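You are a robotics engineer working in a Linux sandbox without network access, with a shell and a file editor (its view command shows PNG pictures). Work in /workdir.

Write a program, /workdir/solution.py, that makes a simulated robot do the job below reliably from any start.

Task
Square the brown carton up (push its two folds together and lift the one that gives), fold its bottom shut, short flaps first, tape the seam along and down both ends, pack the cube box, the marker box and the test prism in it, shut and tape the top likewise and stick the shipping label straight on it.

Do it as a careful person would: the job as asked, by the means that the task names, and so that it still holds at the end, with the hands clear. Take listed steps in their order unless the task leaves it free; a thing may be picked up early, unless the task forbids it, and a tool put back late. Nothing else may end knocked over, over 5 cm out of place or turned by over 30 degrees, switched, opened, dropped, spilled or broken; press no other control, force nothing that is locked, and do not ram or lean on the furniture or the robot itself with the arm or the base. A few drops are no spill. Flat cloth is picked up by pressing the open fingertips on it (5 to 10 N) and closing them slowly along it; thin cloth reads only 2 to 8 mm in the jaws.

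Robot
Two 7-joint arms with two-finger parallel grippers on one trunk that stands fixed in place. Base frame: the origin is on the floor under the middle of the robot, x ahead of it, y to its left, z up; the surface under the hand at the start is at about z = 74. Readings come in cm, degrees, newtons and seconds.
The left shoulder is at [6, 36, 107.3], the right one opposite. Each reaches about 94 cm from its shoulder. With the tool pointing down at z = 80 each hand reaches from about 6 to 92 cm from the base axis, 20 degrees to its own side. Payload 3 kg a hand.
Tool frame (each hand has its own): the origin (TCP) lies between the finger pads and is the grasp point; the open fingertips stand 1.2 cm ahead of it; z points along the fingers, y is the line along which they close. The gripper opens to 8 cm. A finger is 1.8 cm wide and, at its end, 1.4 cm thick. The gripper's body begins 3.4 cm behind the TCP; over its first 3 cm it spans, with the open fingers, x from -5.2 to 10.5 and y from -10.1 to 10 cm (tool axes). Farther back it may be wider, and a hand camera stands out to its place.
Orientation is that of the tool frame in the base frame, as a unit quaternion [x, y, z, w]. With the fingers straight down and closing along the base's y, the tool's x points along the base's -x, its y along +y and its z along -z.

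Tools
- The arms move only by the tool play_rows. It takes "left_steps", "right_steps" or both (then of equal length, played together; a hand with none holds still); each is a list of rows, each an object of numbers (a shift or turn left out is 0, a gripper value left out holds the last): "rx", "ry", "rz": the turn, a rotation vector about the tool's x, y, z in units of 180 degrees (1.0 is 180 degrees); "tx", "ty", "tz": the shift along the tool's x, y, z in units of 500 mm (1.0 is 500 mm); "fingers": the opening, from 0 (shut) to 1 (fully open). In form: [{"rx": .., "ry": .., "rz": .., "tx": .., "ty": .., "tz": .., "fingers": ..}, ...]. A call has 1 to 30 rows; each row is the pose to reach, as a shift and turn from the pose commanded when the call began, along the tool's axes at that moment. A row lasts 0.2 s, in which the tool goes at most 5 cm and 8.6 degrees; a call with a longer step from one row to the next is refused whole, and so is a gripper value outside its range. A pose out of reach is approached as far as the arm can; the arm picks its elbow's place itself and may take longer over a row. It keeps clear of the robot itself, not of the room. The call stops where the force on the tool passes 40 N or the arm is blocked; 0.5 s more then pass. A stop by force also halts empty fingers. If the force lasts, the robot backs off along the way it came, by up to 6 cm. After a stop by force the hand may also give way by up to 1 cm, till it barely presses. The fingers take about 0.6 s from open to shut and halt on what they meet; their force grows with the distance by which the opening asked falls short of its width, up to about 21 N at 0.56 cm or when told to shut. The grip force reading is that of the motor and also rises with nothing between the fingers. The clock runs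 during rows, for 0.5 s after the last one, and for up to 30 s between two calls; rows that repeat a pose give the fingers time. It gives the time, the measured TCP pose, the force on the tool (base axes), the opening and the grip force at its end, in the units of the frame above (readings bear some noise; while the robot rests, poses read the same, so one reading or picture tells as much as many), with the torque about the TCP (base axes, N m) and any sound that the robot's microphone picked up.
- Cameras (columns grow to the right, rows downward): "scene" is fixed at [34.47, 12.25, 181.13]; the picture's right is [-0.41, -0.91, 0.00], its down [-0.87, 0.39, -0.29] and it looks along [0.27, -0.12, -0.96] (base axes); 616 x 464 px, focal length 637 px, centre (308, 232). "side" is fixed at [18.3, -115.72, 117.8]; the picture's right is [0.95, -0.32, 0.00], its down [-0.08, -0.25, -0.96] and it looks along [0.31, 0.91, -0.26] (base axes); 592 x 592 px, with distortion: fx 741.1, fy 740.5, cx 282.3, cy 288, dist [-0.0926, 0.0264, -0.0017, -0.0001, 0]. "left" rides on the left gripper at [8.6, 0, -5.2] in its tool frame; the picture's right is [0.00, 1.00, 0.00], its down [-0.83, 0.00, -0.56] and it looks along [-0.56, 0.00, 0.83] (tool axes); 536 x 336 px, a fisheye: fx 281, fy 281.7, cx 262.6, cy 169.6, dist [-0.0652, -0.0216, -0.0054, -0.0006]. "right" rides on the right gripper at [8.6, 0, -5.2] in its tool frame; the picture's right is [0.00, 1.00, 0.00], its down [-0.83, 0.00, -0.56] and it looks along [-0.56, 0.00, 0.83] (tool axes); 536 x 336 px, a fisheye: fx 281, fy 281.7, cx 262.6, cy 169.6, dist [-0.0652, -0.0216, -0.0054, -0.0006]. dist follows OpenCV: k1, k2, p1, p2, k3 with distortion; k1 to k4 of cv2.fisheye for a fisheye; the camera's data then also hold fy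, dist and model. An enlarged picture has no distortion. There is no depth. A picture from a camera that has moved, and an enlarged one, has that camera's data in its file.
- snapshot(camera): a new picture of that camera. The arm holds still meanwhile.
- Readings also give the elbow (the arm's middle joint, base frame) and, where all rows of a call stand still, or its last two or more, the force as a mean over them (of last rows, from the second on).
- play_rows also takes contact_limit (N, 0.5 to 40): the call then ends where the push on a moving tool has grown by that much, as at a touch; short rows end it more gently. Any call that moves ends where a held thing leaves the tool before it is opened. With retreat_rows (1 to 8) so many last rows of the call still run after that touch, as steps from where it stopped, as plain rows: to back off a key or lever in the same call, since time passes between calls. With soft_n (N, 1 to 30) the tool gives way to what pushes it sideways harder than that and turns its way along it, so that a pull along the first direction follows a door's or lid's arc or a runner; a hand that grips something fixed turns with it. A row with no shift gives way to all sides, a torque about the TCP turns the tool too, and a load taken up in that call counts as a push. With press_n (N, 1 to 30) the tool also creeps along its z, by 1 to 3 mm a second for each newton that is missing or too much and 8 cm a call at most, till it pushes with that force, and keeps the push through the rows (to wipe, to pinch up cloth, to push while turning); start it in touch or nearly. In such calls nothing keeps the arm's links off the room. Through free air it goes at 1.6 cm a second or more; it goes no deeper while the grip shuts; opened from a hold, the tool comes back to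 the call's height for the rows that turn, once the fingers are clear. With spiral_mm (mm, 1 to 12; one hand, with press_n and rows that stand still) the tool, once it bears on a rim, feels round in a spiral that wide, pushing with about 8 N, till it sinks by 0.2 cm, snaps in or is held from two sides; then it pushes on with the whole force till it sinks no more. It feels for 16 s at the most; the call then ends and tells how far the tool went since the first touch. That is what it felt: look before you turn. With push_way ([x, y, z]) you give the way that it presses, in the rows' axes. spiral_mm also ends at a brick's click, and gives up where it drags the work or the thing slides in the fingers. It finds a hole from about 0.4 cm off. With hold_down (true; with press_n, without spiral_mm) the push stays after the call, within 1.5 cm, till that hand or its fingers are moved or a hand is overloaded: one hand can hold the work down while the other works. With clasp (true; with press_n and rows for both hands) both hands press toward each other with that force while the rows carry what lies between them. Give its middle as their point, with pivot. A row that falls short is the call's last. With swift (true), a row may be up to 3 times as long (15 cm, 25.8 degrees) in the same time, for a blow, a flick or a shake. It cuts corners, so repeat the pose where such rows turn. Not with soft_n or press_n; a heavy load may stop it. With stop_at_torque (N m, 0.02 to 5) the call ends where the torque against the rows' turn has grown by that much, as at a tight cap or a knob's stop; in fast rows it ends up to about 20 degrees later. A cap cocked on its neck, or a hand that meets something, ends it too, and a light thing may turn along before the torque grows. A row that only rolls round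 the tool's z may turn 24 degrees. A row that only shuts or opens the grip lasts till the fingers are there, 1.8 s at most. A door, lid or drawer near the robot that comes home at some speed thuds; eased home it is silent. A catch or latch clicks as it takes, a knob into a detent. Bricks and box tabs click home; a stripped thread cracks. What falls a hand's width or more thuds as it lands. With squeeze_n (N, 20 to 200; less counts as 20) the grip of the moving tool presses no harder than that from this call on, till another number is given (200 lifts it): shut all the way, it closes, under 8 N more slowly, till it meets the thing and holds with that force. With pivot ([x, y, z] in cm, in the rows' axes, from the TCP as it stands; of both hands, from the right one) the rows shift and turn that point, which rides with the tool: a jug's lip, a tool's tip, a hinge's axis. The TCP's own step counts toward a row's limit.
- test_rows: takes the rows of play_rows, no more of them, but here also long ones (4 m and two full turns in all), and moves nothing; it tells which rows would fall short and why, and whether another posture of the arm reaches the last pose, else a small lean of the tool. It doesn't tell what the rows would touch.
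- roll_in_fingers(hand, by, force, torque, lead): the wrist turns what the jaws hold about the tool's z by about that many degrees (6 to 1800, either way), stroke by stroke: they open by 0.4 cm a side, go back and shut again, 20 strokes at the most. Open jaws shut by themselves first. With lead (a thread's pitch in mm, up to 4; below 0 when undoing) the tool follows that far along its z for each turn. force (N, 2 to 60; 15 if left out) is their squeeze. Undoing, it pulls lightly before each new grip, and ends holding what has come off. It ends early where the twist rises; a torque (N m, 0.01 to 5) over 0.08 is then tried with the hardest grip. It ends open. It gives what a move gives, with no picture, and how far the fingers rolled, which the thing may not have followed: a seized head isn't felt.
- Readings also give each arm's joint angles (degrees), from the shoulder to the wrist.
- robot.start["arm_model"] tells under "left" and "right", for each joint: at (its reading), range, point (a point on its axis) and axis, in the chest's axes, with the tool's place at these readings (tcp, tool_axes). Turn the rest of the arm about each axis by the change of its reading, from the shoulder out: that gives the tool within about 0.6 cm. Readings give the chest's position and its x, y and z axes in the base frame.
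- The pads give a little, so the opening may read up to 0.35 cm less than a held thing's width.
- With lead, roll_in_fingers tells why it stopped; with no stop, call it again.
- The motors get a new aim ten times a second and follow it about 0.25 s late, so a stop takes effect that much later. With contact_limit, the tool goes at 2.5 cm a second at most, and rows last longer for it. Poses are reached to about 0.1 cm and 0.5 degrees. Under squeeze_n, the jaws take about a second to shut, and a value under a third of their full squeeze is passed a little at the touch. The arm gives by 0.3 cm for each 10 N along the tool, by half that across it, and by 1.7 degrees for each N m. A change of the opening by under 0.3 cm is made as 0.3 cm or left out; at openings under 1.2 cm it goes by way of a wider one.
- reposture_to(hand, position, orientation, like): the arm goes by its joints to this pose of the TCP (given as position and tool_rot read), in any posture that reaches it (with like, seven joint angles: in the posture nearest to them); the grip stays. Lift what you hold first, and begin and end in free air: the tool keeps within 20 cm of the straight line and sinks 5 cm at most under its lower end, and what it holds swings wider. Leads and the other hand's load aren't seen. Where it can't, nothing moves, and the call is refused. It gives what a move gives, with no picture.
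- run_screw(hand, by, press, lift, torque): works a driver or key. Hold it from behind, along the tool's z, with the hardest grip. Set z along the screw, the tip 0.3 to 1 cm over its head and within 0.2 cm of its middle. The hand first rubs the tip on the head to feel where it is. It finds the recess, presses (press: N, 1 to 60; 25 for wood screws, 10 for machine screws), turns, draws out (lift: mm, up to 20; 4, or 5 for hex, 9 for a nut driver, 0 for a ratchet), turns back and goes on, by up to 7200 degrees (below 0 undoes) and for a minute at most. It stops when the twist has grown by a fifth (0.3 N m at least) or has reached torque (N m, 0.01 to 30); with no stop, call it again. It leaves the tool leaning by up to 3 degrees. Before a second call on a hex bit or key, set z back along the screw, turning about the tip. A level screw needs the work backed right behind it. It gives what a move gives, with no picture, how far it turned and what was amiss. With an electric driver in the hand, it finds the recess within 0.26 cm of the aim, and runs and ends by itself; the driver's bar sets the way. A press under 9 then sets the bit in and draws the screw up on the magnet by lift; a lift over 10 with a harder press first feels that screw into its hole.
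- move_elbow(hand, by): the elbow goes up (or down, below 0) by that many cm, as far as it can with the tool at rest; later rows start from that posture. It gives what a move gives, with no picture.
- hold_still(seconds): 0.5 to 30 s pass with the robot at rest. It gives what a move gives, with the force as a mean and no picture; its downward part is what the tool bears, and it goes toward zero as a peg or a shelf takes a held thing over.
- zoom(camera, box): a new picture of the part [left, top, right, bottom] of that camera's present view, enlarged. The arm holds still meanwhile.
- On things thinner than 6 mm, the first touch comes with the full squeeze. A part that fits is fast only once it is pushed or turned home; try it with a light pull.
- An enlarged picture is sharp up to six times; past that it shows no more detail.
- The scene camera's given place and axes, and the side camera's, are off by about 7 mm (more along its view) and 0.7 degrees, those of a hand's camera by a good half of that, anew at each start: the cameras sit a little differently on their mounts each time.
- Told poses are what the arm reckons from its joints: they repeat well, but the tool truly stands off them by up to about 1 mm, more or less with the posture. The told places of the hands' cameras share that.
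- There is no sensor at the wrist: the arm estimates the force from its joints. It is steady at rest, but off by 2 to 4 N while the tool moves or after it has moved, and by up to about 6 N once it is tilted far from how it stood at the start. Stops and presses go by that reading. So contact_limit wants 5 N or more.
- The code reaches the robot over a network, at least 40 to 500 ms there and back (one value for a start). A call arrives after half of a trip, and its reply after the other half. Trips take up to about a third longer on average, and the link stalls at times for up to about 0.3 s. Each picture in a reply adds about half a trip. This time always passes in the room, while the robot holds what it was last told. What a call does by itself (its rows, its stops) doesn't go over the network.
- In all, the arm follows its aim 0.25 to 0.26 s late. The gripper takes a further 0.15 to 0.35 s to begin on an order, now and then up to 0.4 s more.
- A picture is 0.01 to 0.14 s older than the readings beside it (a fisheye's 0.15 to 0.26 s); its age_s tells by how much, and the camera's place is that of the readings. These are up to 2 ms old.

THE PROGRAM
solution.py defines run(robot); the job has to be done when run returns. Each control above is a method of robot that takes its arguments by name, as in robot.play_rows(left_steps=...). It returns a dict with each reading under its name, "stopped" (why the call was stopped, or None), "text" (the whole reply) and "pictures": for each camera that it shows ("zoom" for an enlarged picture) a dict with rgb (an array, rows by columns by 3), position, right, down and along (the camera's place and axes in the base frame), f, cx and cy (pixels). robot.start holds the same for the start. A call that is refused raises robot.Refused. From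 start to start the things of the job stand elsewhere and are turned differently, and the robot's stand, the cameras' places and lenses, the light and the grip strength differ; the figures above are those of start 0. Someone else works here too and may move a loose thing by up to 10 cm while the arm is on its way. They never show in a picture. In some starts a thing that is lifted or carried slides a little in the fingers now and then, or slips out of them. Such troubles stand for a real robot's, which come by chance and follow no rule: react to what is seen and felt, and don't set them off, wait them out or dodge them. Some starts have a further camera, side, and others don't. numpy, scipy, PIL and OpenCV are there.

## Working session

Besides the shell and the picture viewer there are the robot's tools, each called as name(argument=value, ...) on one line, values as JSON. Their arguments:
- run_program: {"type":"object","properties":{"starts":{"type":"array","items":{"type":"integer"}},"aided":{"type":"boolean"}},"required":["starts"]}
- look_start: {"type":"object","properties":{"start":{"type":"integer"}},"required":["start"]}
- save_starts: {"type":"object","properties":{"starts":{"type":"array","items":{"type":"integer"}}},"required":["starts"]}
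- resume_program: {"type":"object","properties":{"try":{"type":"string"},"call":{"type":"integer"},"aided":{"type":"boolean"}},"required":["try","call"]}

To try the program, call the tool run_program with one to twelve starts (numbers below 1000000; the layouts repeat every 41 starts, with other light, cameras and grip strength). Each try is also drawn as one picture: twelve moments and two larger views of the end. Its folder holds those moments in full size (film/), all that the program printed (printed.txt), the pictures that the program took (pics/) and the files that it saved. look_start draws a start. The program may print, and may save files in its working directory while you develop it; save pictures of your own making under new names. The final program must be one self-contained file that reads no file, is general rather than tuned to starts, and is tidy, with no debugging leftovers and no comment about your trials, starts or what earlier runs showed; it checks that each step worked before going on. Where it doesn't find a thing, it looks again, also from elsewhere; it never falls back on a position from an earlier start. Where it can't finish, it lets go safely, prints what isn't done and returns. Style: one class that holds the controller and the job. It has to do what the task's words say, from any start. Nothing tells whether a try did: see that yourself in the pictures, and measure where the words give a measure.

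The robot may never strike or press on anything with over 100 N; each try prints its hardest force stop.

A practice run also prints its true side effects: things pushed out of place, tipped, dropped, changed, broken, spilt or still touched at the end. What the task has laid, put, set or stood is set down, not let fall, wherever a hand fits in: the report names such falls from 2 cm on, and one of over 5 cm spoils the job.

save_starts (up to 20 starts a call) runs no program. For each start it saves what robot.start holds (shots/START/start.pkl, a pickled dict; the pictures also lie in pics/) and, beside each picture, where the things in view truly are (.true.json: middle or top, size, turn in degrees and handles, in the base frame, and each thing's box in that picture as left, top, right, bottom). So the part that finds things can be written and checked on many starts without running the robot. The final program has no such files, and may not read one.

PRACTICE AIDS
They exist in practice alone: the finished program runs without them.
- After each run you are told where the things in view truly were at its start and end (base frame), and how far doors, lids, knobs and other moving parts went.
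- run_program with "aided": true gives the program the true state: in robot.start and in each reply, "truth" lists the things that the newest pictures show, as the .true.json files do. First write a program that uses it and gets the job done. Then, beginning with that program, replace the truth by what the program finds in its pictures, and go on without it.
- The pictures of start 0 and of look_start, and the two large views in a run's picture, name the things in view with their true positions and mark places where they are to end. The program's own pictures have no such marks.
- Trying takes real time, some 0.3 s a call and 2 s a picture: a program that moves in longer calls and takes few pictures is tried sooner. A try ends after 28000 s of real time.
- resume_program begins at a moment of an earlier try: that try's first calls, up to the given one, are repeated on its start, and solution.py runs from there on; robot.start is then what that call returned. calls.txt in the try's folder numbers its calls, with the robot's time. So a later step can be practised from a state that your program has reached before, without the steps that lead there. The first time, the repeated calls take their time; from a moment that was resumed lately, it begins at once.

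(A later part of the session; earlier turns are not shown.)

run_program(starts=[1,5,11,32,6,24,13,39], aided=true)

```text
start 1: the program ran to its end; ended at 393 s after 148 calls; force stops 0; side effects: none; picture: runs/077_start1/film.png
truly, at the start (base frame, cm): brown carton middle [64.1, -9.6, 74.2], turned -77.0 degrees; cube box middle [60.9, 10.4, 75.5], turned 113.0 degrees; brown carton inside top [59.8, -10.7, 82.3], turned -77.0 degrees; marker box middle [77.4, 16.1, 75.7], turned -13.0 degrees; test prism middle [61.5, 29.4, 75.8], turned 125.0 degrees; shipping label middle [75.8, 30.3, 81.5], turned -108.0 degrees; brown carton back bottom flap middle [58.9, -27.3, 75.1], turned to 0.0 degrees (shut 90.0, open 0.0); brown carton back wall middle [67.8, -25.2, 75.1], turned to 178.0 degrees (shut 90.0, open 0.0); brown carton right bottom flap middle [60.0, -30.1, 74.5], turned to -0.0 degrees (shut 90.0, open 0.0); brown carton right wall middle [68.5, -28.2, 74.5], turned to 2.0 degrees (shut 90.0, open 0.0); brown carton back top flap middle [76.7, -23.1, 75.1], turned to 0.0 degrees (shut 90.0, open 0.0); brown carton front bottom flap middle [55.2, -11.7, 74.2], turned to 0.0 degrees (shut 90.0, open 0.0); brown carton right top flap middle [77.0, -26.1, 74.5], turned to -0.0 degrees (shut 90.0, open 0.0); brown carton left bottom flap middle [54.9, -8.7, 74.8], turned to 0.0 degrees (shut 90.0, open 0.0); brown carton left wall middle [63.4, -6.7, 74.8], turned to 2.0 degrees (shut 90.0, open 0.0); red tape gun middle [74.6, -46.8, 76.9], turned 24.0 degrees
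truly, at the end (base frame, cm): brown carton middle [58.6, -9.4, 87.1], turned -38.0 degrees; cube box middle [58.2, 13.5, 75.5], turned 117.0 degrees; brown carton inside top [63.6, -2.9, 91.6], turned -38.0 degrees; marker box middle [77.4, 16.1, 75.7], turned -13.0 degrees; test prism middle [61.5, 29.4, 75.8], turned 125.0 degrees; shipping label middle [75.8, 30.3, 81.5], turned -108.0 degrees; brown carton left bottom flap middle [58.1, 1.1, 91.7], turned to 91.6 degrees (shut 90.0, open 0.0); brown carton front bottom flap middle [60.5, -7.0, 94.9], turned to 49.3 degrees (shut 90.0, open 0.0); brown carton left wall middle [55.0, 3.7, 87.1], turned to 87.6 degrees (shut 90.0, open 0.0); brown carton back bottom flap middle [67.2, 0.7, 94.9], turned to 48.8 degrees (shut 90.0, open 0.0); brown carton right bottom flap middle [69.6, -7.3, 91.7], turned to 91.1 degrees (shut 90.0, open 0.0); brown carton back wall middle [69.1, 3.2, 87.1], turned to 92.4 degrees (shut 90.0, open 0.0); brown carton left top flap middle [55.0, 3.7, 78.4], turned to 0.7 degrees (shut 90.0, open 0.0); brown carton right wall middle [72.7, -9.9, 87.1], turned to 87.6 degrees (shut 90.0, open 0.0); brown carton front top flap middle [58.6, -9.4, 78.0], turned to 1.1 degrees (shut 90.0, open 0.0); brown carton back top flap middle [69.0, 3.1, 78.0], turned to 1.5 degrees (shut 90.0, open 0.0)
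truly, parts that move: brown carton back bottom flap turns from 90 (shut) to 0 (open) degrees: 0 at the start, -93.3 to 87.2 on the way, 48.8 at the end; brown carton back wall turns from 90 (shut) to 0 (open) degrees: 178 at the start, 45 to 178 on the way, 92.4 at the end; brown carton right bottom flap turns from 90 (shut) to 0 (open) degrees: -0 at the start, -0 to 151 on the way, 91.1 at the end; brown carton right wall turns from 90 (shut) to 0 (open) degrees: 2 at the start, 2 to 135 on the way, 87.6 at the end; brown carton back top flap turns from 90 (shut) to 0 (open) degrees: 0 at the start, -1.8 to 1.9 on the way, 1.5 at the end; brown carton front bottom flap turns from 90 (shut) to 0 (open) degrees: 0 at the start, -90.1 to 86.6 on the way, 49.3 at the end; brown carton right top flap turns from 90 (shut) to 0 (open) degrees: -0 at the start, -0 to -0 on the way, 0 at the end; brown carton left bottom flap turns from 90 (shut) to 0 (open) degrees: 0 at the start, 0 to 151.1 on the way, 91.6 at the end
JUMP cube box [60.3, 11.0, 75.5] -> [58.2, 13.0, 75.5] calls 67..68
FAILED in tape call 131: the arms have no posture for the next move
done: survey 14, room 46, square 62, stand 75, splay 85, short 114, long 131

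start 5: the program ran to its end; ended at 825 s after 337 calls; force stops 1, the hardest at 40 N; side effects: none; picture: runs/077_start5/film.png
truly, at the start (base frame, cm): brown carton middle [57.9, -16.7, 74.2], turned -106.0 degrees; cube box middle [51.6, 9.0, 75.5], turned 46.0 degrees; brown carton inside top [53.6, -15.4, 82.3], turned -106.0 degrees; marker box middle [62.2, 37.2, 75.7], turned -66.0 degrees; test prism middle [52.4, 21.8, 75.8], turned 83.0 degrees; shipping label middle [65.4, 10.0, 81.5], turned -70.0 degrees; label feeder middle [67.8, 10.9, 77.7], turned -70.0 degrees; brown carton back bottom flap middle [44.7, -29.5, 75.1], turned to 0.0 degrees (shut 90.0, open 0.0); brown carton back wall middle [53.5, -32.0, 75.1], turned to 178.0 degrees (shut 90.0, open 0.0); brown carton front bottom flap middle [49.1, -14.1, 74.2], turned to 0.0 degrees (shut 90.0, open 0.0); brown carton right bottom flap middle [44.2, -32.5, 74.5], turned to -0.0 degrees (shut 90.0, open 0.0); brown carton left bottom flap middle [50.3, -11.3, 74.8], turned to 0.0 degrees (shut 90.0, open 0.0); brown carton right wall middle [52.6, -34.9, 74.5], turned to 2.0 degrees (shut 90.0, open 0.0); brown carton left wall middle [58.7, -13.8, 74.8], turned to 2.0 degrees (shut 90.0, open 0.0); brown carton back top flap middle [62.2, -34.5, 75.1], turned to 0.0 degrees (shut 90.0, open 0.0); brown carton right top flap middle [61.0, -37.3, 74.5], turned to -0.0 degrees (shut 90.0, open 0.0)
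truly, at the end (base frame, cm): brown carton middle [58.9, -6.5, 79.2], turned -40.0 degrees; cube box middle [44.9, 13.2, 75.5], turned 46.0 degrees; brown carton inside top [53.6, -12.7, 74.8], turned -40.0 degrees; marker box middle [62.2, 37.2, 75.7], turned -66.0 degrees; test prism middle [52.4, 21.8, 75.8], turned 83.0 degrees; shipping label middle [65.4, 10.0, 81.5], turned -70.0 degrees; brown carton left top flap middle [45.3, -5.7, 88.0], turned to -0.0 degrees (shut 90.0, open 0.0); brown carton back top flap middle [47.0, -21.6, 87.2], turned to -45.3 degrees (shut 90.0, open 0.0); brown carton front top flap middle [60.8, -4.2, 87.1], turned to -46.7 degrees (shut 90.0, open 0.0); brown carton right top flap middle [62.4, -20.2, 88.0], turned to -0.0 degrees (shut 90.0, open 0.0); brown carton left wall middle [45.3, -5.7, 79.2], turned to 87.6 degrees (shut 90.0, open 0.0); brown carton back wall middle [48.8, -19.4, 79.2], turned to 92.4 degrees (shut 90.0, open 0.0)
truly, parts that move: brown carton back bottom flap turns from 90 (shut) to 0 (open) degrees: 0 at the start, -93.5 to 90.3 on the way, 90.1 at the end; brown carton back wall turns from 90 (shut) to 0 (open) degrees: 178 at the start, 45 to 178 on the way, 92.4 at the end; brown carton front bottom flap turns from 90 (shut) to 0 (open) degrees: 0 at the start, -90.1 to 90.3 on the way, 90.2 at the end; brown carton right bottom flap turns from 90 (shut) to 0 (open) degrees: -0 at the start, -0 to 149.8 on the way, 89.9 at the end; brown carton left bottom flap turns from 90 (shut) to 0 (open) degrees: 0 at the start, 0 to 150.6 on the way, 89.9 at the end; brown carton right wall turns from 90 (shut) to 0 (open) degrees: 2 at the start, 2 to 135 on the way, 87.6 at the end; brown carton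 left wall turns from 90 (shut) to 0 (open) degrees: 2 at the start, 2 to 135 on the way, 87.6 at the end; brown carton back top flap turns from 90 (shut) to 0 (open) degrees: 0 at the start, -88.9 to 2.1 on the way, -45.3 at the end
! 50 stopped in row 18 (right hand): the force on the tool passed its limit at 40 N (the readin 
STOPPED 50 in open_walls: a move was stopped (stopped in row 18 (right hand): the force on the tool passed its limit at 40 N (the readings are from after the stop); the command
FAILED in pack call 316: the cube box is not to be seen
done: survey 11, room 44, square 73, stand 112, splay 122, short 150, long 164, tape 231, turn 262

start 11: the program ran to its end; ended at 1313 s after 517 calls; force stops 0; side effects: none; picture: runs/077_start11/film.png
truly, at the start (base frame, cm): brown carton middle [61.9, -13.4, 74.2], turned -105.0 degrees; cube box middle [45.0, 8.6, 75.5], turned 99.0 degrees; brown carton inside top [57.6, -12.2, 82.3], turned -105.0 degrees; marker box middle [64.4, 14.4, 75.7], turned -58.0 degrees; test prism middle [53.6, 24.8, 75.8], turned 143.0 degrees; shipping label middle [63.1, 27.4, 81.5], turned -89.0 degrees; label feeder middle [65.7, 27.4, 77.7], turned -89.0 degrees; brown carton left wall middle [62.7, -10.5, 74.8], turned to 2.0 degrees (shut 90.0, open 0.0); brown carton back wall middle [57.8, -28.8, 75.1], turned to 178.0 degrees (shut 90.0, open 0.0); brown carton left top flap middle [71.1, -12.7, 74.8], turned to 0.0 degrees (shut 90.0, open 0.0); brown carton front top flap middle [70.7, -15.7, 74.2], turned to 0.0 degrees (shut 90.0, open 0.0); brown carton back top flap middle [66.6, -31.2, 75.1], turned to 0.0 degrees (shut 90.0, open 0.0); leaflet middle [86.2, -11.7,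 87.3], turned -97.0 degrees; brown carton right wall middle [57.0, -31.7, 74.5], turned to 2.0 degrees (shut 90.0, open 0.0); brown carton right top flap middle [65.4, -34.0, 74.5], turned to -0.0 degrees (shut 90.0, open 0.0); brown carton left bottom flap middle [54.2, -8.2, 74.8], turned to 0.0 degrees (shut 90.0, open 0.0)
truly, at the end (base frame, cm): brown carton middle [59.4, -13.1, 79.3], turned -73.0 degrees; cube box middle [49.3, -7.8, 76.2], turned 17.0 degrees; brown carton inside top [51.5, -15.4, 74.8], turned -73.0 degrees; marker box middle [51.1, -15.9, 76.2], turned 6.0 degrees; test prism middle [51.0, -16.0, 79.8], turned -83.0 degrees; shipping label middle [55.4, -14.7, 84.5], turned -164.0 degrees; brown carton right top flap middle [53.5, -22.5, 83.9], turned to 89.9 degrees (shut 90.0, open 0.0); brown carton back top flap middle [47.7, -17.1, 84.3], turned to 89.9 degrees (shut 90.0, open 0.0); brown carton left top flap middle [49.7, -8.8, 83.9], turned to 89.9 degrees (shut 90.0, open 0.0); brown carton left wall middle [48.4, -4.9, 79.2], turned to 88.2 degrees (shut 90.0, open 0.0); brown carton right wall middle [54.8, -26.4, 79.2], turned to 88.2 degrees (shut 90.0, open 0.0); brown carton back wall middle [43.8, -18.2, 79.2], turned to 91.8 degrees (shut 90.0, open 0.0); brown carton front top flap middle [55.5, -14.3, 84.3], turned to 90.2 degrees (shut 90.0, open 0.0); brown carton right bottom flap middle [53.5, -22.5, 74.6], turned to 89.7 degrees (shut 90.0, open 0.0)
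truly, parts that move: brown carton left wall turns from 90 (shut) to 0 (open) degrees: 2 at the start, 2 to 135 on the way, 88.2 at the end; brown carton back wall turns from 90 (shut) to 0 (open) degrees: 178 at the start, 45 to 178 on the way, 91.8 at the end; brown carton left top flap turns from 90 (shut) to 0 (open) degrees: 0 at the start, 0 to 139.4 on the way, 89.9 at the end; brown carton front top flap turns from 90 (shut) to 0 (open) degrees: 0 at the start, -92.3 to 90.3 on the way, 90.2 at the end; brown carton back top flap turns from 90 (shut) to 0 (open) degrees: 0 at the start, -89.1 to 90.3 on the way, 89.9 at the end; brown carton right wall turns from 90 (shut) to 0 (open) degrees: 2 at the start, 2 to 135 on the way, 88.2 at the end; brown carton right top flap turns from 90 (shut) to 0 (open) degrees: -0 at the start, -3.4 to 148.8 on the way, 89.9 at the end; brown carton left bottom flap turns from 90 (shut) to 0 (open) degrees: 0 at the start, 0 to 150.4 on the way, 89.7 at the end
skew -0.3 true [ 0.2  3.9 10.5] -1
done: survey 11, room 44, square 60, stand 86, splay 96, short 124, long 137, tape 201, turn 232, pack 335, short2 366, long2 396, tape2 461, label 497, tidy 517

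start 32: the program ran to its end; ended at 733 s after 306 calls; force stops 0; side effects: none; picture: runs/077_start32/film.png
truly, at the start (base frame, cm): brown carton middle [65.8, -11.7, 74.2], turned -83.0 degrees; cube box middle [74.1, 17.3, 75.5], turned -98.0 degrees; brown carton inside top [61.3, -12.2, 82.3], turned -83.0 degrees; marker box middle [75.9, 32.8, 75.7], turned -88.0 degrees; test prism middle [65.5, 27.9, 75.8], turned -67.0 degrees; shipping label middle [83.0, 20.0, 81.5], turned -90.0 degrees; brown carton front bottom flap middle [56.7, -12.7, 74.2], turned to 0.0 degrees (shut 90.0, open 0.0); brown carton left bottom flap middle [56.7, -9.7, 74.8], turned to 0.0 degrees (shut 90.0, open 0.0); brown carton left wall middle [65.4, -8.7, 74.8], turned to 2.0 degrees (shut 90.0, open 0.0); brown carton back bottom flap middle [58.6, -28.6, 75.1], turned to 0.0 degrees (shut 90.0, open 0.0); brown carton back wall middle [67.7, -27.5, 75.1], turned to 178.0 degrees (shut 90.0, open 0.0); brown carton right bottom flap middle [59.4, -31.6, 74.5], turned to -0.0 degrees (shut 90.0, open 0.0); brown carton right wall middle [68.0, -30.6, 74.5], turned to 2.0 degrees (shut 90.0, open 0.0); brown carton left top flap middle [74.1, -7.6, 74.8], turned to 0.0 degrees (shut 90.0, open 0.0); brown carton front top flap middle [74.8, -10.6, 74.2], turned to 0.0 degrees (shut 90.0, open 0.0); brown carton back top flap middle [76.7, -26.5, 75.1], turned to 0.0 degrees (shut 90.0, open 0.0)
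truly, at the end (base frame, cm): brown carton middle [65.6, -0.4, 79.2], turned -40.0 degrees; cube box middle [72.7, 16.3, 75.5], turned -113.0 degrees; brown carton inside top [60.3, -6.6, 74.8], turned -40.0 degrees; marker box middle [75.9, 32.8, 75.7], turned -88.0 degrees; test prism middle [65.5, 27.9, 75.8], turned -67.0 degrees; shipping label middle [83.0, 20.0, 81.5], turned -90.0 degrees; brown carton left top flap middle [52.0, 0.4, 88.0], turned to -0.0 degrees (shut 90.0, open 0.0); brown carton back top flap middle [53.7, -15.5, 87.2], turned to -45.1 degrees (shut 90.0, open 0.0); brown carton front top flap middle [67.5, 1.9, 87.1], turned to -46.5 degrees (shut 90.0, open 0.0); brown carton right top flap middle [69.1, -14.1, 88.0], turned to 0.0 degrees (shut 90.0, open 0.0); brown carton left wall middle [52.0, 0.4, 79.2], turned to 87.7 degrees (shut 90.0, open 0.0); brown carton back wall middle [55.5, -13.3, 79.2], turned to 92.3 degrees (shut 90.0, open 0.0)
truly, parts that move: brown carton front bottom flap turns from 90 (shut) to 0 (open) degrees: 0 at the start, -90 to 90.3 on the way, 90.1 at the end; brown carton left bottom flap turns from 90 (shut) to 0 (open) degrees: 0 at the start, 0 to 150.1 on the way, 89.8 at the end; brown carton left wall turns from 90 (shut) to 0 (open) degrees: 2 at the start, 2 to 135 on the way, 87.7 at the end; brown carton back bottom flap turns from 90 (shut) to 0 (open) degrees: 0 at the start, -93.8 to 90.3 on the way, 90 at the end; brown carton back wall turns from 90 (shut) to 0 (open) degrees: 178 at the start, 45 to 178 on the way, 92.3 at the end; brown carton right bottom flap turns from 90 (shut) to 0 (open) degrees: -0 at the start, -0 to 149.3 on the way, 89.8 at the end; brown carton right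 wall turns from 90 (shut) to 0 (open) degrees: 2 at the start, 2 to 135 on the way, 87.7 at the end; brown carton left top flap turns from 90 (shut) to 0 (open) degrees: 0 at the start, 0 to 0 on the way, -0 at the end
was blocked; the commanded pose is now the measured one)
! 281 stopped (left hand): the arm was blocked; the commanded pose is now the measured one the left forearm leant on something, up to 47 N hardest press of base, trunk or arm so far: 37 N stopped (left hand): th
STOPPED 281 in take_item: an arm was stopped on its way (stopped (left hand): the arm was blocked; the commanded pose is now the measured one)
! 282  hardest press of base, trunk or arm so far: 37 N
! 283 stopped (left hand): the arm was blocked; the commanded pose is now the measured one the left forearm leant on something, up to 22 N hardest press of base, trunk or arm so far: 37 N stopped (left hand): th
STOPPED 283 in take_item: an arm was stopped on its way (stopped (left hand): the arm was blocked; the commanded pose is now the measured one)
! 284  hardest press of base, trunk or arm so far: 37 N
! 285 stopped (left hand): the arm was blocked; the commanded pose is now the measured one the left forearm leant on something, up to 25 N hardest press of base, trunk or arm so far: 37 N stopped (left hand): th
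STOPPED 285 in take_item: an arm was stopped on its way (stopped (left hand): the arm was blocked; the commanded pose is now the measured one)
! 286  the left forearm leant on something, up to 5 N hardest press of base, trunk or arm so far: 37 N
FAILED in pack call 286: the cube box could not be packed
! 287  hardest press of base, trunk or arm so far: 37 N
! 288  hardest press of base, trunk or arm so far: 37 N
! 289  hardest press of base, trunk or arm so far: 37 N
! 291  hardest press of base, trunk or arm so far: 37 N
! 292  hardest press of base, trunk or arm so far: 37 N
! 293  hardest press of base, trunk or arm so far: 37 N
! 294  hardest press of base, trunk or arm so far: 37 N
! 295  hardest press of base, trunk or arm so far: 37 N
! 296  hardest press of base, trunk or arm so far: 37 N
! 297  hardest press of base, trunk or arm so far: 37 N
! 298  hardest press of base, trunk or arm so far: 37 N
! 299  hardest press of base, trunk or arm so far: 37 N
! 301  hardest press of base, trunk or arm so far: 37 N
! 302  hardest press of base, trunk or arm so far: 37 N
! 303  hardest press of base, trunk or arm so far: 37 N
! 304  hardest press of base, trunk or arm so far: 37 N
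! 305  hardest press of base, trunk or arm so far: 37 N
! 306  hardest press of base, trunk or arm so far: 37 N
done: survey 11, room 32, square 48, stand 76, splay 86, short 114, long 131, tape 195, turn 253

start 6: the program ran to its end; ended at 1337 s after 552 calls; force stops 0; side effects: none; picture: runs/077_start6/film.png
truly, at the start (base frame, cm): brown carton middle [61.9, -7.9, 74.2], turned -78.0 degrees; cube box middle [56.0, 14.5, 75.5], turned -105.0 degrees; brown carton inside top [57.5, -8.8, 82.3], turned -78.0 degrees; marker box middle [67.7, 10.6, 75.7], turned 166.0 degrees; test prism middle [57.2, 27.3, 75.8], turned -102.0 degrees; shipping label middle [79.2, 26.7, 81.5], turned -127.0 degrees; brown carton back bottom flap middle [56.2, -25.4, 75.1], turned to 0.0 degrees (shut 90.0, open 0.0); brown carton right bottom flap middle [57.2, -28.3, 74.5], turned to -0.0 degrees (shut 90.0, open 0.0); brown carton back wall middle [65.1, -23.6, 75.1], turned to 178.0 degrees (shut 90.0, open 0.0); brown carton right wall middle [65.8, -26.5, 74.5], turned to 2.0 degrees (shut 90.0, open 0.0); label feeder middle [81.3, 25.2, 77.7], turned -127.0 degrees; brown carton front bottom flap middle [53.0, -9.7, 74.2], turned to 0.0 degrees (shut 90.0, open 0.0); brown carton left bottom flap middle [52.7, -6.7, 74.8], turned to 0.0 degrees (shut 90.0, open 0.0); brown carton left wall middle [61.3, -4.9, 74.8], turned to 2.0 degrees (shut 90.0, open 0.0); brown carton back top flap middle [74.1, -21.7, 75.1], turned to 0.0 degrees (shut 90.0, open 0.0); brown carton right top flap middle [74.3, -24.7, 74.5], turned to -0.0 degrees (shut 90.0, open 0.0)
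truly, at the end (base frame, cm): brown carton middle [65.9, -11.1, 79.2], turned -72.0 degrees; cube box middle [59.3, -5.3, 76.2], turned -162.0 degrees; brown carton inside top [58.2, -13.6, 74.8], turned -72.0 degrees; marker box middle [58.3, -13.5, 76.2], turned -171.0 degrees; test prism middle [58.5, -19.8, 76.5], turned 96.0 degrees; shipping label middle [62.0, -12.7, 84.5], turned -162.0 degrees; brown carton back top flap middle [54.4, -15.3, 84.3], turned to 89.9 degrees (shut 90.0, open 0.0); brown carton right top flap middle [60.3, -20.6, 83.9], turned to 89.9 degrees (shut 90.0, open 0.0); brown carton left top flap middle [56.1, -7.0, 83.9], turned to 89.9 degrees (shut 90.0, open 0.0); brown carton back wall middle [50.5, -16.5, 79.3], turned to 91.7 degrees (shut 90.0, open 0.0); brown carton right wall middle [61.7, -24.5, 79.2], turned to 88.3 degrees (shut 90.0, open 0.0); brown carton front top flap middle [62.1, -12.3, 84.3], turned to 90.2 degrees (shut 90.0, open 0.0); brown carton left wall middle [54.8, -3.2, 79.2], turned to 88.3 degrees (shut 90.0, open 0.0); brown carton right bottom flap middle [60.3, -20.6, 74.6], turned to 89.7 degrees (shut 90.0, open 0.0); brown carton back bottom flap middle [54.4, -15.3, 74.2], turned to 90.0 degrees (shut 90.0, open 0.0)
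truly, parts that move: brown carton back bottom flap turns from 90 (shut) to 0 (open) degrees: 0 at the start, -94.7 to 90.3 on the way, 90 at the end; brown carton right bottom flap turns from 90 (shut) to 0 (open) degrees: -0 at the start, -0.1 to 149.8 on the way, 89.7 at the end; brown carton back wall turns from 90 (shut) to 0 (open) degrees: 178 at the start, 45 to 178 on the way, 91.7 at the end; brown carton right wall turns from 90 (shut) to 0 (open) degrees: 2 at the start, 2 to 135 on the way, 88.3 at the end; brown carton front bottom flap turns from 90 (shut) to 0 (open) degrees: 0 at the start, -89.3 to 90.3 on the way, 90 at the end; brown carton left bottom flap turns from 90 (shut) to 0 (open) degrees: 0 at the start, 0 to 149.9 on the way, 89.7 at the end; brown carton left wall turns from 90 (shut) to 0 (open) degrees: 2 at the start, 2 to 135 on the way, 88.3 at the end; brown carton back top flap turns from 90 (shut) to 0 (open) degrees: 0 at the start, -88.1 to 90.3 on the way, 89.9 at the end
skew -0.0 true [ 0.1  3.9 10.5] 0
done: survey 11, room 43, square 60, stand 87, splay 97, short 125, long 143, tape 206, turn 248, pack 367, short2 398, long2 434, tape2 497, label 533, tidy 552

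start 24: the program ran to its end; ended at 1284 s after 508 calls; force stops 0; side effects: none; picture: runs/077_start24/film.png
truly, at the start (base frame, cm): brown carton middle [52.5, -7.0, 74.2], turned -90.0 degrees; cube box middle [43.5, 21.8, 75.5], turned 173.0 degrees; brown carton inside top [48.0, -7.0, 82.3], turned -90.0 degrees; marker box middle [55.8, 13.9, 75.7], turned 56.0 degrees; test prism middle [48.6, 34.3, 75.8], turned 129.0 degrees; shipping label middle [68.0, 20.0, 81.5], turned -90.0 degrees; brown carton back top flap middle [61.6, -23.0, 75.1], turned to 0.0 degrees (shut 90.0, open 0.0); brown carton back wall middle [52.5, -23.0, 75.1], turned to 178.0 degrees (shut 90.0, open 0.0); brown carton right top flap middle [61.3, -26.0, 74.5], turned to -0.0 degrees (shut 90.0, open 0.0); brown carton right wall middle [52.5, -26.0, 74.5], turned to 2.0 degrees (shut 90.0, open 0.0); label feeder middle [70.6, 20.0, 77.7], turned -90.0 degrees; brown carton front top flap middle [61.6, -7.0, 74.2], turned to 0.0 degrees (shut 90.0, open 0.0); brown carton left top flap middle [61.2, -4.0, 74.8], turned to 0.0 degrees (shut 90.0, open 0.0); brown carton left wall middle [52.5, -4.0, 74.8], turned to 2.0 degrees (shut 90.0, open 0.0); brown carton back bottom flap middle [43.4, -23.0, 75.1], turned to 0.0 degrees (shut 90.0, open 0.0); brown carton right bottom flap middle [43.8, -26.0, 74.5], turned to -0.0 degrees (shut 90.0, open 0.0)
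truly, at the end (base frame, cm): brown carton middle [58.8, -13.2, 79.3], turned -73.0 degrees; cube box middle [48.0, -8.1, 76.2], turned -161.0 degrees; brown carton inside top [51.0, -15.6, 74.8], turned -73.0 degrees; marker box middle [50.2, -16.1, 76.2], turned -174.0 degrees; test prism middle [50.2, -16.2, 79.8], turned 97.0 degrees; shipping label middle [54.6, -14.6, 84.5], turned -164.0 degrees; brown carton right top flap middle [53.0, -22.7, 83.9], turned to 89.9 degrees (shut 90.0, open 0.0); brown carton back top flap middle [47.2, -17.2, 84.3], turned to 89.9 degrees (shut 90.0, open 0.0); brown carton left top flap middle [49.1, -9.0, 83.9], turned to 89.9 degrees (shut 90.0, open 0.0); brown carton left wall middle [47.8, -5.1, 79.2], turned to 88.2 degrees (shut 90.0, open 0.0); brown carton right wall middle [54.2, -26.5, 79.2], turned to 88.2 degrees (shut 90.0, open 0.0); brown carton back wall middle [43.3, -18.4, 79.2], turned to 91.8 degrees (shut 90.0, open 0.0); brown carton front top flap middle [54.9, -14.4, 84.3], turned to 90.2 degrees (shut 90.0, open 0.0); red tape gun middle [54.9, -48.3, 76.9], turned 6.0 degrees; brown carton right bottom flap middle [53.0, -22.7, 74.6], turned to 89.7 degrees (shut 90.0, open 0.0)
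truly, parts that move: brown carton back top flap turns from 90 (shut) to 0 (open) degrees: 0 at the start, -89.6 to 90.3 on the way, 89.9 at the end; brown carton back wall turns from 90 (shut) to 0 (open) degrees: 178 at the start, 45 to 178 on the way, 91.8 at the end; brown carton right top flap turns from 90 (shut) to 0 (open) degrees: -0 at the start, -3 to 149 on the way, 89.9 at the end; brown carton right wall turns from 90 (shut) to 0 (open) degrees: 2 at the start, 2 to 135 on the way, 88.2 at the end; brown carton front top flap turns from 90 (shut) to 0 (open) degrees: 0 at the start, -91.4 to 90.3 on the way, 90.2 at the end; brown carton left top flap turns from 90 (shut) to 0 (open) degrees: 0 at the start, 0 to 139.5 on the way, 89.9 at the end; brown carton left wall turns from 90 (shut) to 0 (open) degrees: 2 at the start, 2 to 135 on the way, 88.2 at the end; brown carton back bottom flap turns from 90 (shut) to 0 (open) degrees: 0 at the start, -94.2 to 90.3 on the way, 89.9 at the end
skew -0.1 true [-0.   3.8 10.5] -1
done: survey 11, room 42, square 58, stand 85, splay 95, short 125, long 140, tape 206, turn 237, pack 325, short2 356, long2 386, tape2 452, label 490, tidy 508

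start 13: the program ran to its end; ended at 1325 s after 497 calls; force stops 0; side effects: none; picture: runs/077_start13/film.png
truly, at the start (base frame, cm): brown carton middle [65.9, -8.1, 74.2], turned -89.0 degrees; cube box middle [52.3, 23.2, 75.5], turned -45.0 degrees; brown carton inside top [61.4, -8.2, 82.3], turned -89.0 degrees; marker box middle [55.7, 9.8, 75.7], turned 175.0 degrees; test prism middle [65.2, 29.1, 75.8], turned -102.0 degrees; shipping label middle [76.5, 28.0, 81.5], turned -100.0 degrees; brown carton back bottom flap middle [57.1, -24.3, 75.1], turned to 0.0 degrees (shut 90.0, open 0.0); brown carton right bottom flap middle [57.5, -27.3, 74.5], turned to -0.0 degrees (shut 90.0, open 0.0); brown carton front bottom flap middle [56.8, -8.3, 74.2], turned to 0.0 degrees (shut 90.0, open 0.0); brown carton back wall middle [66.2, -24.1, 75.1], turned to 178.0 degrees (shut 90.0, open 0.0); brown carton left bottom flap middle [57.1, -5.3, 74.8], turned to 0.0 degrees (shut 90.0, open 0.0); brown carton right wall middle [66.3, -27.1, 74.5], turned to 2.0 degrees (shut 90.0, open 0.0); brown carton left wall middle [65.8, -5.1, 74.8], turned to 2.0 degrees (shut 90.0, open 0.0); brown carton back top flap middle [75.3, -23.9, 75.1], turned to 0.0 degrees (shut 90.0, open 0.0); brown carton right top flap middle [75.0, -26.9, 74.5], turned to -0.0 degrees (shut 90.0, open 0.0); brown carton front top flap middle [75.0, -7.9, 74.2], turned to 0.0 degrees (shut 90.0, open 0.0)
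truly, at the end (base frame, cm): brown carton middle [61.7, -12.0, 79.3], turned -73.0 degrees; cube box middle [50.8, -7.0, 76.2], turned 19.0 degrees; brown carton inside top [53.9, -14.4, 74.8], turned -73.0 degrees; marker box middle [53.8, -14.9, 76.2], turned 9.0 degrees; test prism middle [52.7, -16.1, 79.7], turned 97.0 degrees; shipping label middle [57.7, -13.4, 84.5], turned -163.0 degrees; brown carton right top flap middle [55.9, -21.5, 83.9], turned to 89.9 degrees (shut 90.0, open 0.0); brown carton back top flap middle [50.1, -16.1, 84.3], turned to 89.9 degrees (shut 90.0, open 0.0); brown carton left top flap middle [52.0, -7.8, 83.9], turned to 89.9 degrees (shut 90.0, open 0.0); brown carton right wall middle [57.2, -25.4, 79.2], turned to 88.2 degrees (shut 90.0, open 0.0); brown carton back wall middle [46.2, -17.3, 79.2], turned to 91.8 degrees (shut 90.0, open 0.0); brown carton left wall middle [50.7, -4.0, 79.2], turned to 88.2 degrees (shut 90.0, open 0.0); brown carton front top flap middle [57.8, -13.2, 84.3], turned to 90.2 degrees (shut 90.0, open 0.0); brown carton right bottom flap middle [55.9, -21.5, 74.6], turned to 89.7 degrees (shut 90.0, open 0.0)
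truly, parts that move: brown carton back bottom flap turns from 90 (shut) to 0 (open) degrees: 0 at the start, -94.1 to 90.3 on the way, 90 at the end; brown carton right bottom flap turns from 90 (shut) to 0 (open) degrees: -0 at the start, -0.1 to 151.3 on the way, 89.7 at the end; brown carton front bottom flap turns from 90 (shut) to 0 (open) degrees: 0 at the start, -90.1 to 90.3 on the way, 90 at the end; brown carton back wall turns from 90 (shut) to 0 (open) degrees: 178 at the start, 45 to 178 on the way, 91.8 at the end; brown carton left bottom flap turns from 90 (shut) to 0 (open) degrees: 0 at the start, 0 to 151.5 on the way, 89.7 at the end; brown carton right wall turns from 90 (shut) to 0 (open) degrees: 2 at the start, 2 to 135 on the way, 88.2 at the end; brown carton left wall turns from 90 (shut) to 0 (open) degrees: 2 at the start, 2 to 135 on the way, 88.2 at the end; brown carton back top flap turns from 90 (shut) to 0 (open) degrees: 0 at the start, -90 to 90.3 on the way, 89.9 at the end
skew -0.2 true [-0.1  3.9 10.5] 0
done: survey 11, room 30, square 46, stand 64, splay 74, short 102, long 117, tape 181, turn 212, pack 321, short2 352, long2 382, tape2 445, label 483, tidy 497

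start 39: the program ran to its end; ended at 1508 s after 536 calls; force stops 1, the hardest at 40 N; side effects: none; picture: runs/077_start39/film.png
truly, at the start (base frame, cm): brown carton middle [50.7, -6.7, 74.2], turned -37.0 degrees; cube box middle [59.2, 30.7, 75.5], turned -15.0 degrees; brown carton inside top [48.0, -10.3, 82.3], turned -37.0 degrees; marker box middle [41.6, 15.1, 75.7], turned 25.0 degrees; test prism middle [42.1, 33.9, 75.8], turned -173.0 degrees; shipping label middle [62.5, 14.2, 81.5], turned -65.0 degrees; brown carton back bottom flap middle [57.9, -23.6, 75.1], turned to 0.0 degrees (shut 90.0, open 0.0); brown carton right bottom flap middle [60.5, -25.1, 74.5], turned to -0.0 degrees (shut 90.0, open 0.0); brown carton back wall middle [63.4, -16.3, 75.1], turned to 178.0 degrees (shut 90.0, open 0.0); brown carton back top flap middle [68.9, -9.1, 75.1], turned to 0.0 degrees (shut 90.0, open 0.0); red tape gun middle [55.2, -46.8, 76.9], turned 9.0 degrees; leaflet middle [88.3, -24.6, 87.3], turned -102.0 degrees; label feeder middle [64.8, 15.3, 77.7], turned -65.0 degrees; brown carton front bottom flap middle [45.1, -14.0, 74.2], turned to 0.0 degrees (shut 90.0, open 0.0); brown carton left bottom flap middle [43.0, -11.9, 74.8], turned to 0.0 degrees (shut 90.0, open 0.0); brown carton left wall middle [48.2, -4.9, 74.8], turned to 2.0 degrees (shut 90.0, open 0.0)
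truly, at the end (base frame, cm): brown carton middle [59.1, -12.7, 79.2], turned -72.0 degrees; cube box middle [49.0, -7.6, 76.2], turned -163.0 degrees; brown carton inside top [51.3, -15.2, 74.8], turned -72.0 degrees; marker box middle [51.0, -15.4, 76.2], turned 9.0 degrees; test prism middle [50.5, -14.6, 79.7], turned 97.0 degrees; shipping label middle [55.2, -14.1, 84.5], turned -163.0 degrees; brown carton right top flap middle [53.5, -22.2, 83.9], turned to 90.7 degrees (shut 90.0, open 0.0); brown carton back top flap middle [47.6, -16.9, 84.3], turned to 89.9 degrees (shut 90.0, open 0.0); brown carton left top flap middle [49.3, -8.6, 83.9], turned to 90.0 degrees (shut 90.0, open 0.0); brown carton left wall middle [48.0, -4.8, 79.2], turned to 88.1 degrees (shut 90.0, open 0.0); brown carton back wall middle [43.7, -18.1, 79.2], turned to 91.9 degrees (shut 90.0, open 0.0); brown carton right wall middle [54.8, -26.1, 79.2], turned to 88.1 degrees (shut 90.0, open 0.0); brown carton front top flap middle [55.2, -13.9, 84.3], turned to 90.2 degrees (shut 90.0, open 0.0); red tape gun middle [55.3, -46.6, 76.9], turned 10.0 degrees
truly, parts that move: brown carton back bottom flap turns from 90 (shut) to 0 (open) degrees: 0 at the start, -94.8 to 90.3 on the way, 90 at the end; brown carton right bottom flap turns from 90 (shut) to 0 (open) degrees: -0 at the start, -0 to 151.8 on the way, 89.7 at the end; brown carton back wall turns from 90 (shut) to 0 (open) degrees: 178 at the start, 45 to 178 on the way, 91.9 at the end; brown carton back top flap turns from 90 (shut) to 0 (open) degrees: 0 at the start, -89.9 to 90.3 on the way, 89.9 at the end; brown carton front bottom flap turns from 90 (shut) to 0 (open) degrees: 0 at the start, -89.3 to 90.4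 on the way, 90 at the end; brown carton left bottom flap turns from 90 (shut) to 0 (open) degrees: 0 at the start, 0 to 152.4 on the way, 89.7 at the end; brown carton left wall turns from 90 (shut) to 0 (open) degrees: 2 at the start, 2 to 135 on the way, 88.1 at the end; brown carton left top flap turns from 90 (shut) to 0 (open) degrees: 0 at the start, 0 to 139.7 on the way, 90 at the end
! 51 stopped in row 17 (right hand): the force on the tool passed its limit at 40 N (the readin 
STOPPED 51 in open_walls: a move was stopped (stopped in row 17 (right hand): the force on the tool passed its limit at 40 N (the readings are from after the stop); the command
!! 265 the cube box slipped out of the hand: stopped in row 6 (left hand): the held thing left the tool; the commanded pose is now the measured one
STOPPED 265 in take_item: the cube box slipped out of the hand
skew -1.0 true [ 0.   4.  10.5] -1
done: survey 11, room 43, square 76, stand 101, splay 111, short 140, long 154, tape 215, turn 246, pack 351, short2 382, long2 412, tape2 478, label 518, tidy 536
```

```bash
cd /workdir; grep -n "" runs/077_start1/log.txt | sed -n '/== long/,$p' | cut -c1-230 | head -24; echo; sed -n '/== turn/,$p' runs/077_start5/log.txt | grep -v "^## plan" | cut -c1-150 | grep -v "repo t" | head -70
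```

```text
144:## == long call 131 t 353 cpu 3
145:## plan ['left', 'right'] 10001.9 [array([-54, -50,  83, 136,  75,  51, -54]), array([  5, -26,   3, 134,   8,  66, -54])]
146:## costs [999]
147:## FAILED in tape call 131: the arms have no posture for the next move
148:Traceback (most recent call last):
149:  File "solution.py", line 2405, in run
150:    step()
151:    ~~~~^^
152:  File "solution.py", line 1917, in tape
153:    self.face_gun_arm()
154:    ~~~~~~~~~~~~~~~~~^^
155:  File "solution.py", line 1895, in face_gun_arm
156:    self.turn_seam_to(heading(self.carton.at - self.arm["right"].point[1]) - 96)
157:    ~~~~~~~~~~~~~~~~~^^^^^^^^^^^^^^^^^^^^^^^^^^^^^^^^^^^^^^^^^^^^^^^^^^^^^^^^^^^
158:  File "solution.py", line 1890, in turn_seam_to
159:    self.attempt(self.swivel, yaw)
160:    ~~~~~~~~~~~~^^^^^^^^^^^^^^^^^^
161:  File "solution.py", line 2337, in attempt
162:    return CartonJob.attempt(self, told)
163:           ~~~~~~~~~~~~~~~~~^^^^^^^^^^^^
164:  File "solution.py", line 584, in attempt
165:    action(*arguments, **named)
166:    ~~~~~~^^^^^^^^^^^^^^^^^^^^^
167:  File "solution.py", line 2334, in told

## == turn call 262 t 683 cpu 4
266 play t694 l[57.6 -8.5 92.2] F[ 0.1  0.3 -0.7] g0.00 q[ 21  34  23  95 -16  54 -81] r[ 50.  -17.3  92.4] F[ 0.1 -0.4  0.9] g0.00 q[105 -62 -91 145 
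267 play t699 l[62.7 -2.7 85.7] F[2.4 0.9 5.2] g0.00 q[ 26  40  13  94 -31  50 -74] r[ 44.9 -23.2  85.8] F[-0.3 -1.   5. ] g0.00 q[105 -56 -95 148 -74
268 play t703 l[59.9 -5.8 99.7] F[-0.2  0.6 -2.6] g0.00 q[ 20  29  22  91 -16  62 -84] r[ 47.5 -20.3 100. ] F[-0.8 -0.6 -0.2] g0.00 q[ 94 -62 -74 148 
272 hold t712 l[ 39.5  10.  115. ] F[ 1.3  0.4 -1.2] g0.00 q[ 29 -29   7 138   7  64 -26] r[ 39.5 -36.  115. ] F[ 0.6 -1.1 -0. ] g0.00 q[  6 -44  -8 1
## saw [ 53.8 -12.8] y-40.6 o92.9 f[-42.  -0. -48.  -1.] s0.93 | C[58.9, -6.5, 79.2] y-40 t90 I[53.6, -12.7, 74.8] w[87.6] b-,-,-,- t-47,-0,-45,-0 
278 hold t720 l[51.6  9.  89.3] F[-1.2  1.  -1.1] g0.00 q[ 23  16   3 126  25  48  54] r[ 39.5 -36.  115. ] F[0.1 0.4 0.6] g0.00 q[  6 -44  -8 147   2
## item cube box [51.5  9.1] y46 s0.96 true ([51.6, 9.0, 75.5], 46.0)
283 play t730 l[51.6  9.1 79.2] F[-0.5  0.2 -1.4] g4.24 q[ 28  26   2 131  -1  23 -13] r[ 39.5 -36.  115. ] F[ 0.1 -0.7  0.1] g0.00 q[  6 -44  -8 147 
284 play t732 l[51.6  9.  78.2] F[-1.4  1.2  5.6] g4.24 q[ 29  28   2 130  -2  22 -12] r[ 39.5 -36.  115. ] F[-0.  -0.8  0.1] g0.00 q[  6 -44  -8 147 
285 play t738 l[42.9 14.1 79.2] F[ 0.9  0.6 -3.5] g4.24 q[ 28  17   2 150  -2  13 -12] r[ 39.5 -36.  115. ] F[-0.5 -0.5  0.1] g0.00 q[  6 -44  -8 147 
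286 play t740 l[38.9 14.2 86.2] F[ 1.1  1.4 -2.5] g8.00 q[ 29   0   5 158   1  22 -11] r[ 39.5 -36.  115. ] F[-0.3 -0.3  0.7] g0.00 q[  6 -44  -8 147 
288 hold t744 l[42.9 14.  89.3] F[ 0.2  0.9 -1.8] g8.00 q[ 24   2   2 145  28  43  49] r[ 39.5 -36.  115. ] F[-0.6 -0.1  0.9] g0.00 q[  6 -44  -8 147 
## item cube box [44.6 13.1] y46 s0.95 true ([44.9, 13.2, 75.5], 46.0)
291 hold t747 l[44.6 13.1 89.3] F[-0.7  1.  -1.6] g8.00 q[ 24   5   2 142  28  44  50] r[ 39.5 -36.  115. ] F[-0.6 -0.1  1.5] g0.00 q[  6 -44  -8 147 
## item cube box None true ([44.9, 13.2, 75.5], 46.0)
294 hold t751 l[ 52.6  14.  107.9] F[ 1.4  0.6 -0.6] g8.00 q[ 22   2   1 112   6  79  21] r[ 39.5 -36.  115. ] F[-0.  -1.  -0.6] g0.00 q[  6 -44  -8 1
## item cube box [44.8 13.1] y46 s0.78 true ([44.9, 13.2, 75.5], 46.0)
297 hold t755 l[44.8 13.1 89.2] F[ 0.7 -1.1 -1.2] g8.00 q[ 23   5   3 142  27  43  50] r[ 39.5 -36.  115. ] F[ 0.2 -0.8  0.1] g0.00 q[  6 -44  -8 147 
## item cube box None true ([44.9, 13.2, 75.5], 46.0)
300 hold t758 l[ 52.7  14.  107.9] F[ 2.   0.9 -2.2] g8.00 q[ 21   2   2 112   6  79  22] r[ 39.5 -36.  115. ] F[ 0.1  0.7 -0.2] g0.00 q[  6 -44  -8 1
## item cube box [44.7 13.1] y46 s0.98 true ([44.9, 13.2, 75.5], 46.0)
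303 hold t762 l[44.7 13.1 89.3] F[ 1.5  0.5 -1. ] g8.00 q[ 22   5   4 142  28  43  50] r[ 39.5 -36.  115. ] F[ 0.1 -0.9  0. ] g0.00 q[  6 -44  -8 147 
## item cube box None true ([44.9, 13.2, 75.5], 46.0)
306 hold t766 l[ 52.6  14.  108. ] F[ 1.8  1.2 -2. ] g8.00 q[ 20   2   4 112   6  79  21] r[ 39.5 -36.  115. ] F[ 0.  -0.3 -0. ] g0.00 q[  6 -44  -8 1
## item cube box None true ([44.9, 13.2, 75.5], 46.0)
309 hold t770 l[ 52.7  29.9 108. ] F[ 0.5  1.2 -1.3] g8.00 q[ 11  -4  -4 120   2  79   6] r[ 39.5 -36.  115. ] F[ 0.2 -0.2 -0.4] g0.00 q[  6 -44  -8 1
## item cube box None true ([44.9, 13.2, 75.5], 46.0)
312 hold t774 l[ 68.7  22.  108. ] F[-0.7  1.7 -0.6] g8.00 q[13 27 -2 77  4 91 11] r[ 39.5 -36.  115. ] F[ 0.3 -0.8  0.7] g0.00 q[  6 -44  -8 147   2 
## item cube box None true ([44.9, 13.2, 75.5], 46.0)
315 hold t778 l[ 52.7  -4.9 108. ] F[ 0.7  1.3 -0.7] g8.00 q[38 20  0 88  9 84 36] r[ 39.5 -36.  115. ] F[ 0.1 -1.2 -0.1] g0.00 q[  6 -44  -8 147   2 
## item cube box None true ([44.9, 13.2, 75.5], 46.0)
## FAILED in pack call 316: the cube box is not to be seen
Traceback (most recent call last):
  File "solution.py", line 2405, in run
    step()
    ~~~~^^
  File "solution.py", line 2084, in pack
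    self.pack_item(name)
    ~~~~~~~~~~~~~~^^^^^^
  File "solution.py", line 2074, in pack_item
    if self.held["left"] or self.attempt(self.take_item, name):
                            ~~~~~~~~~~~~^^^^^^^^^^^^^^^^^^^^^^
  File "solution.py", line 2337, in attempt
    return CartonJob.attempt(self, told)
           ~~~~~~~~~~~~~~~~~^^^^^^^^^^^^
  File "solution.py", line 584, in attempt
    action(*arguments, **named)
    ~~~~~~^^^^^^^^^^^^^^^^^^^^^
  File "solution.py", line 2334, in told
    try: action(*a, **k)
         ~~~~~~^^^^^^^^^
  File "solution.py", line 2031, in take_item
    grasp = self.hover_over_item(name)
  File "solution.py", line 2011, in hover_over_item
    self.look_for_item(name)
    ~~~~~~~~~~~~~~~~~~^^^^^^
  File "solution.py", line 2005, in look_for_item
    raise Unseen(f"the {name} is not to be seen")
<run_path>.Unseen: the cube box is not to be seen
317 play t780 l[ 52.7  -4.9 108. ] F[ 0.7  1.3 -0.7] g8.00 q[38 20  0 88  9 84 36] r[ 39.5 -36.  115. ] F[ 0.2 -1.2 -0.1] g2.51 q[  6 -44  -8 147   2 
319 hold t785 l[ 52.8  -4.9 108. ] F[ 0.5  1.2 -0.4] g8.00 q[38 20  0 88  9 84 36] r[ 59.8 -59.3  99.2] F[ 0.5 -1.1  0.8] g2.51 q[ -8  23 -12  98  -9 
325 play t797 l[ 52.8  -4.9 108. ] F[-0.4  0.7 -1.1] g8.00 q[38 20  0 88  9 84 36] r[ 59.9 -59.5  77.1] F[ 0.2 -0.6  0.3] g5.49 q[-70  73  66  95 -73 
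326 play t799 l[ 52.8  -4.9 108. ] F[-0.4  0.7 -1.1] g8.00 q[38 20  0 88  9 84 36] r[ 59.9 -59.5  77.1] F[ 0.1 -0.2  0.3] g2.20 q[-70  73  66  95 -73 
327 play t806 l[ 52.8  -4.9 108. ] F[ 0.1  1.6 -0.9] g8.00 q[38 20  0 88  9 84 36] r[ 50.7 -60.3  77.1] F[-0.1  0.9 -0.7] g2.20 q[-101   60   62  135 
328 play t810 l[ 52.8  -4.9 108. ] F[ 1.   1.2 -1.4] g8.00 q[38 20  0 88  9 84 36] r[ 61.8 -52.4  77.1] F[-0.7 -0.4 -0.2] g2.19 q[ -83   66   61  122 
329 play t812 l[ 52.8  -4.9 108. ] F[ 0.9  1.2 -1.4] g8.00 q[38 20  0 88  9 84 36] r[ 61.8 -52.4  77.1] F[-0.7 -0.7 -0.9] g5.49 q[ -84   67   61  122 
330 play t813 l[ 52.8  -4.9 108. ] F[ 1.4  0.3 -1.2] g8.00 q[38 20  0 88  9 84 36] r[ 61.8 -52.3  86.1] F[-0.5  0.8 -0.5] g5.49 q[ -90   58   71  127 
332 hold t816 l[ 52.8  -4.9 108. ] F[ 1.5  0.2 -1.7] g8.00 q[38 20  0 88  9 84 36] r[ 61.9 -52.3  99.2] F[-0.4  0.2 -0.5] g5.49 q[-100   60   92  128 
```

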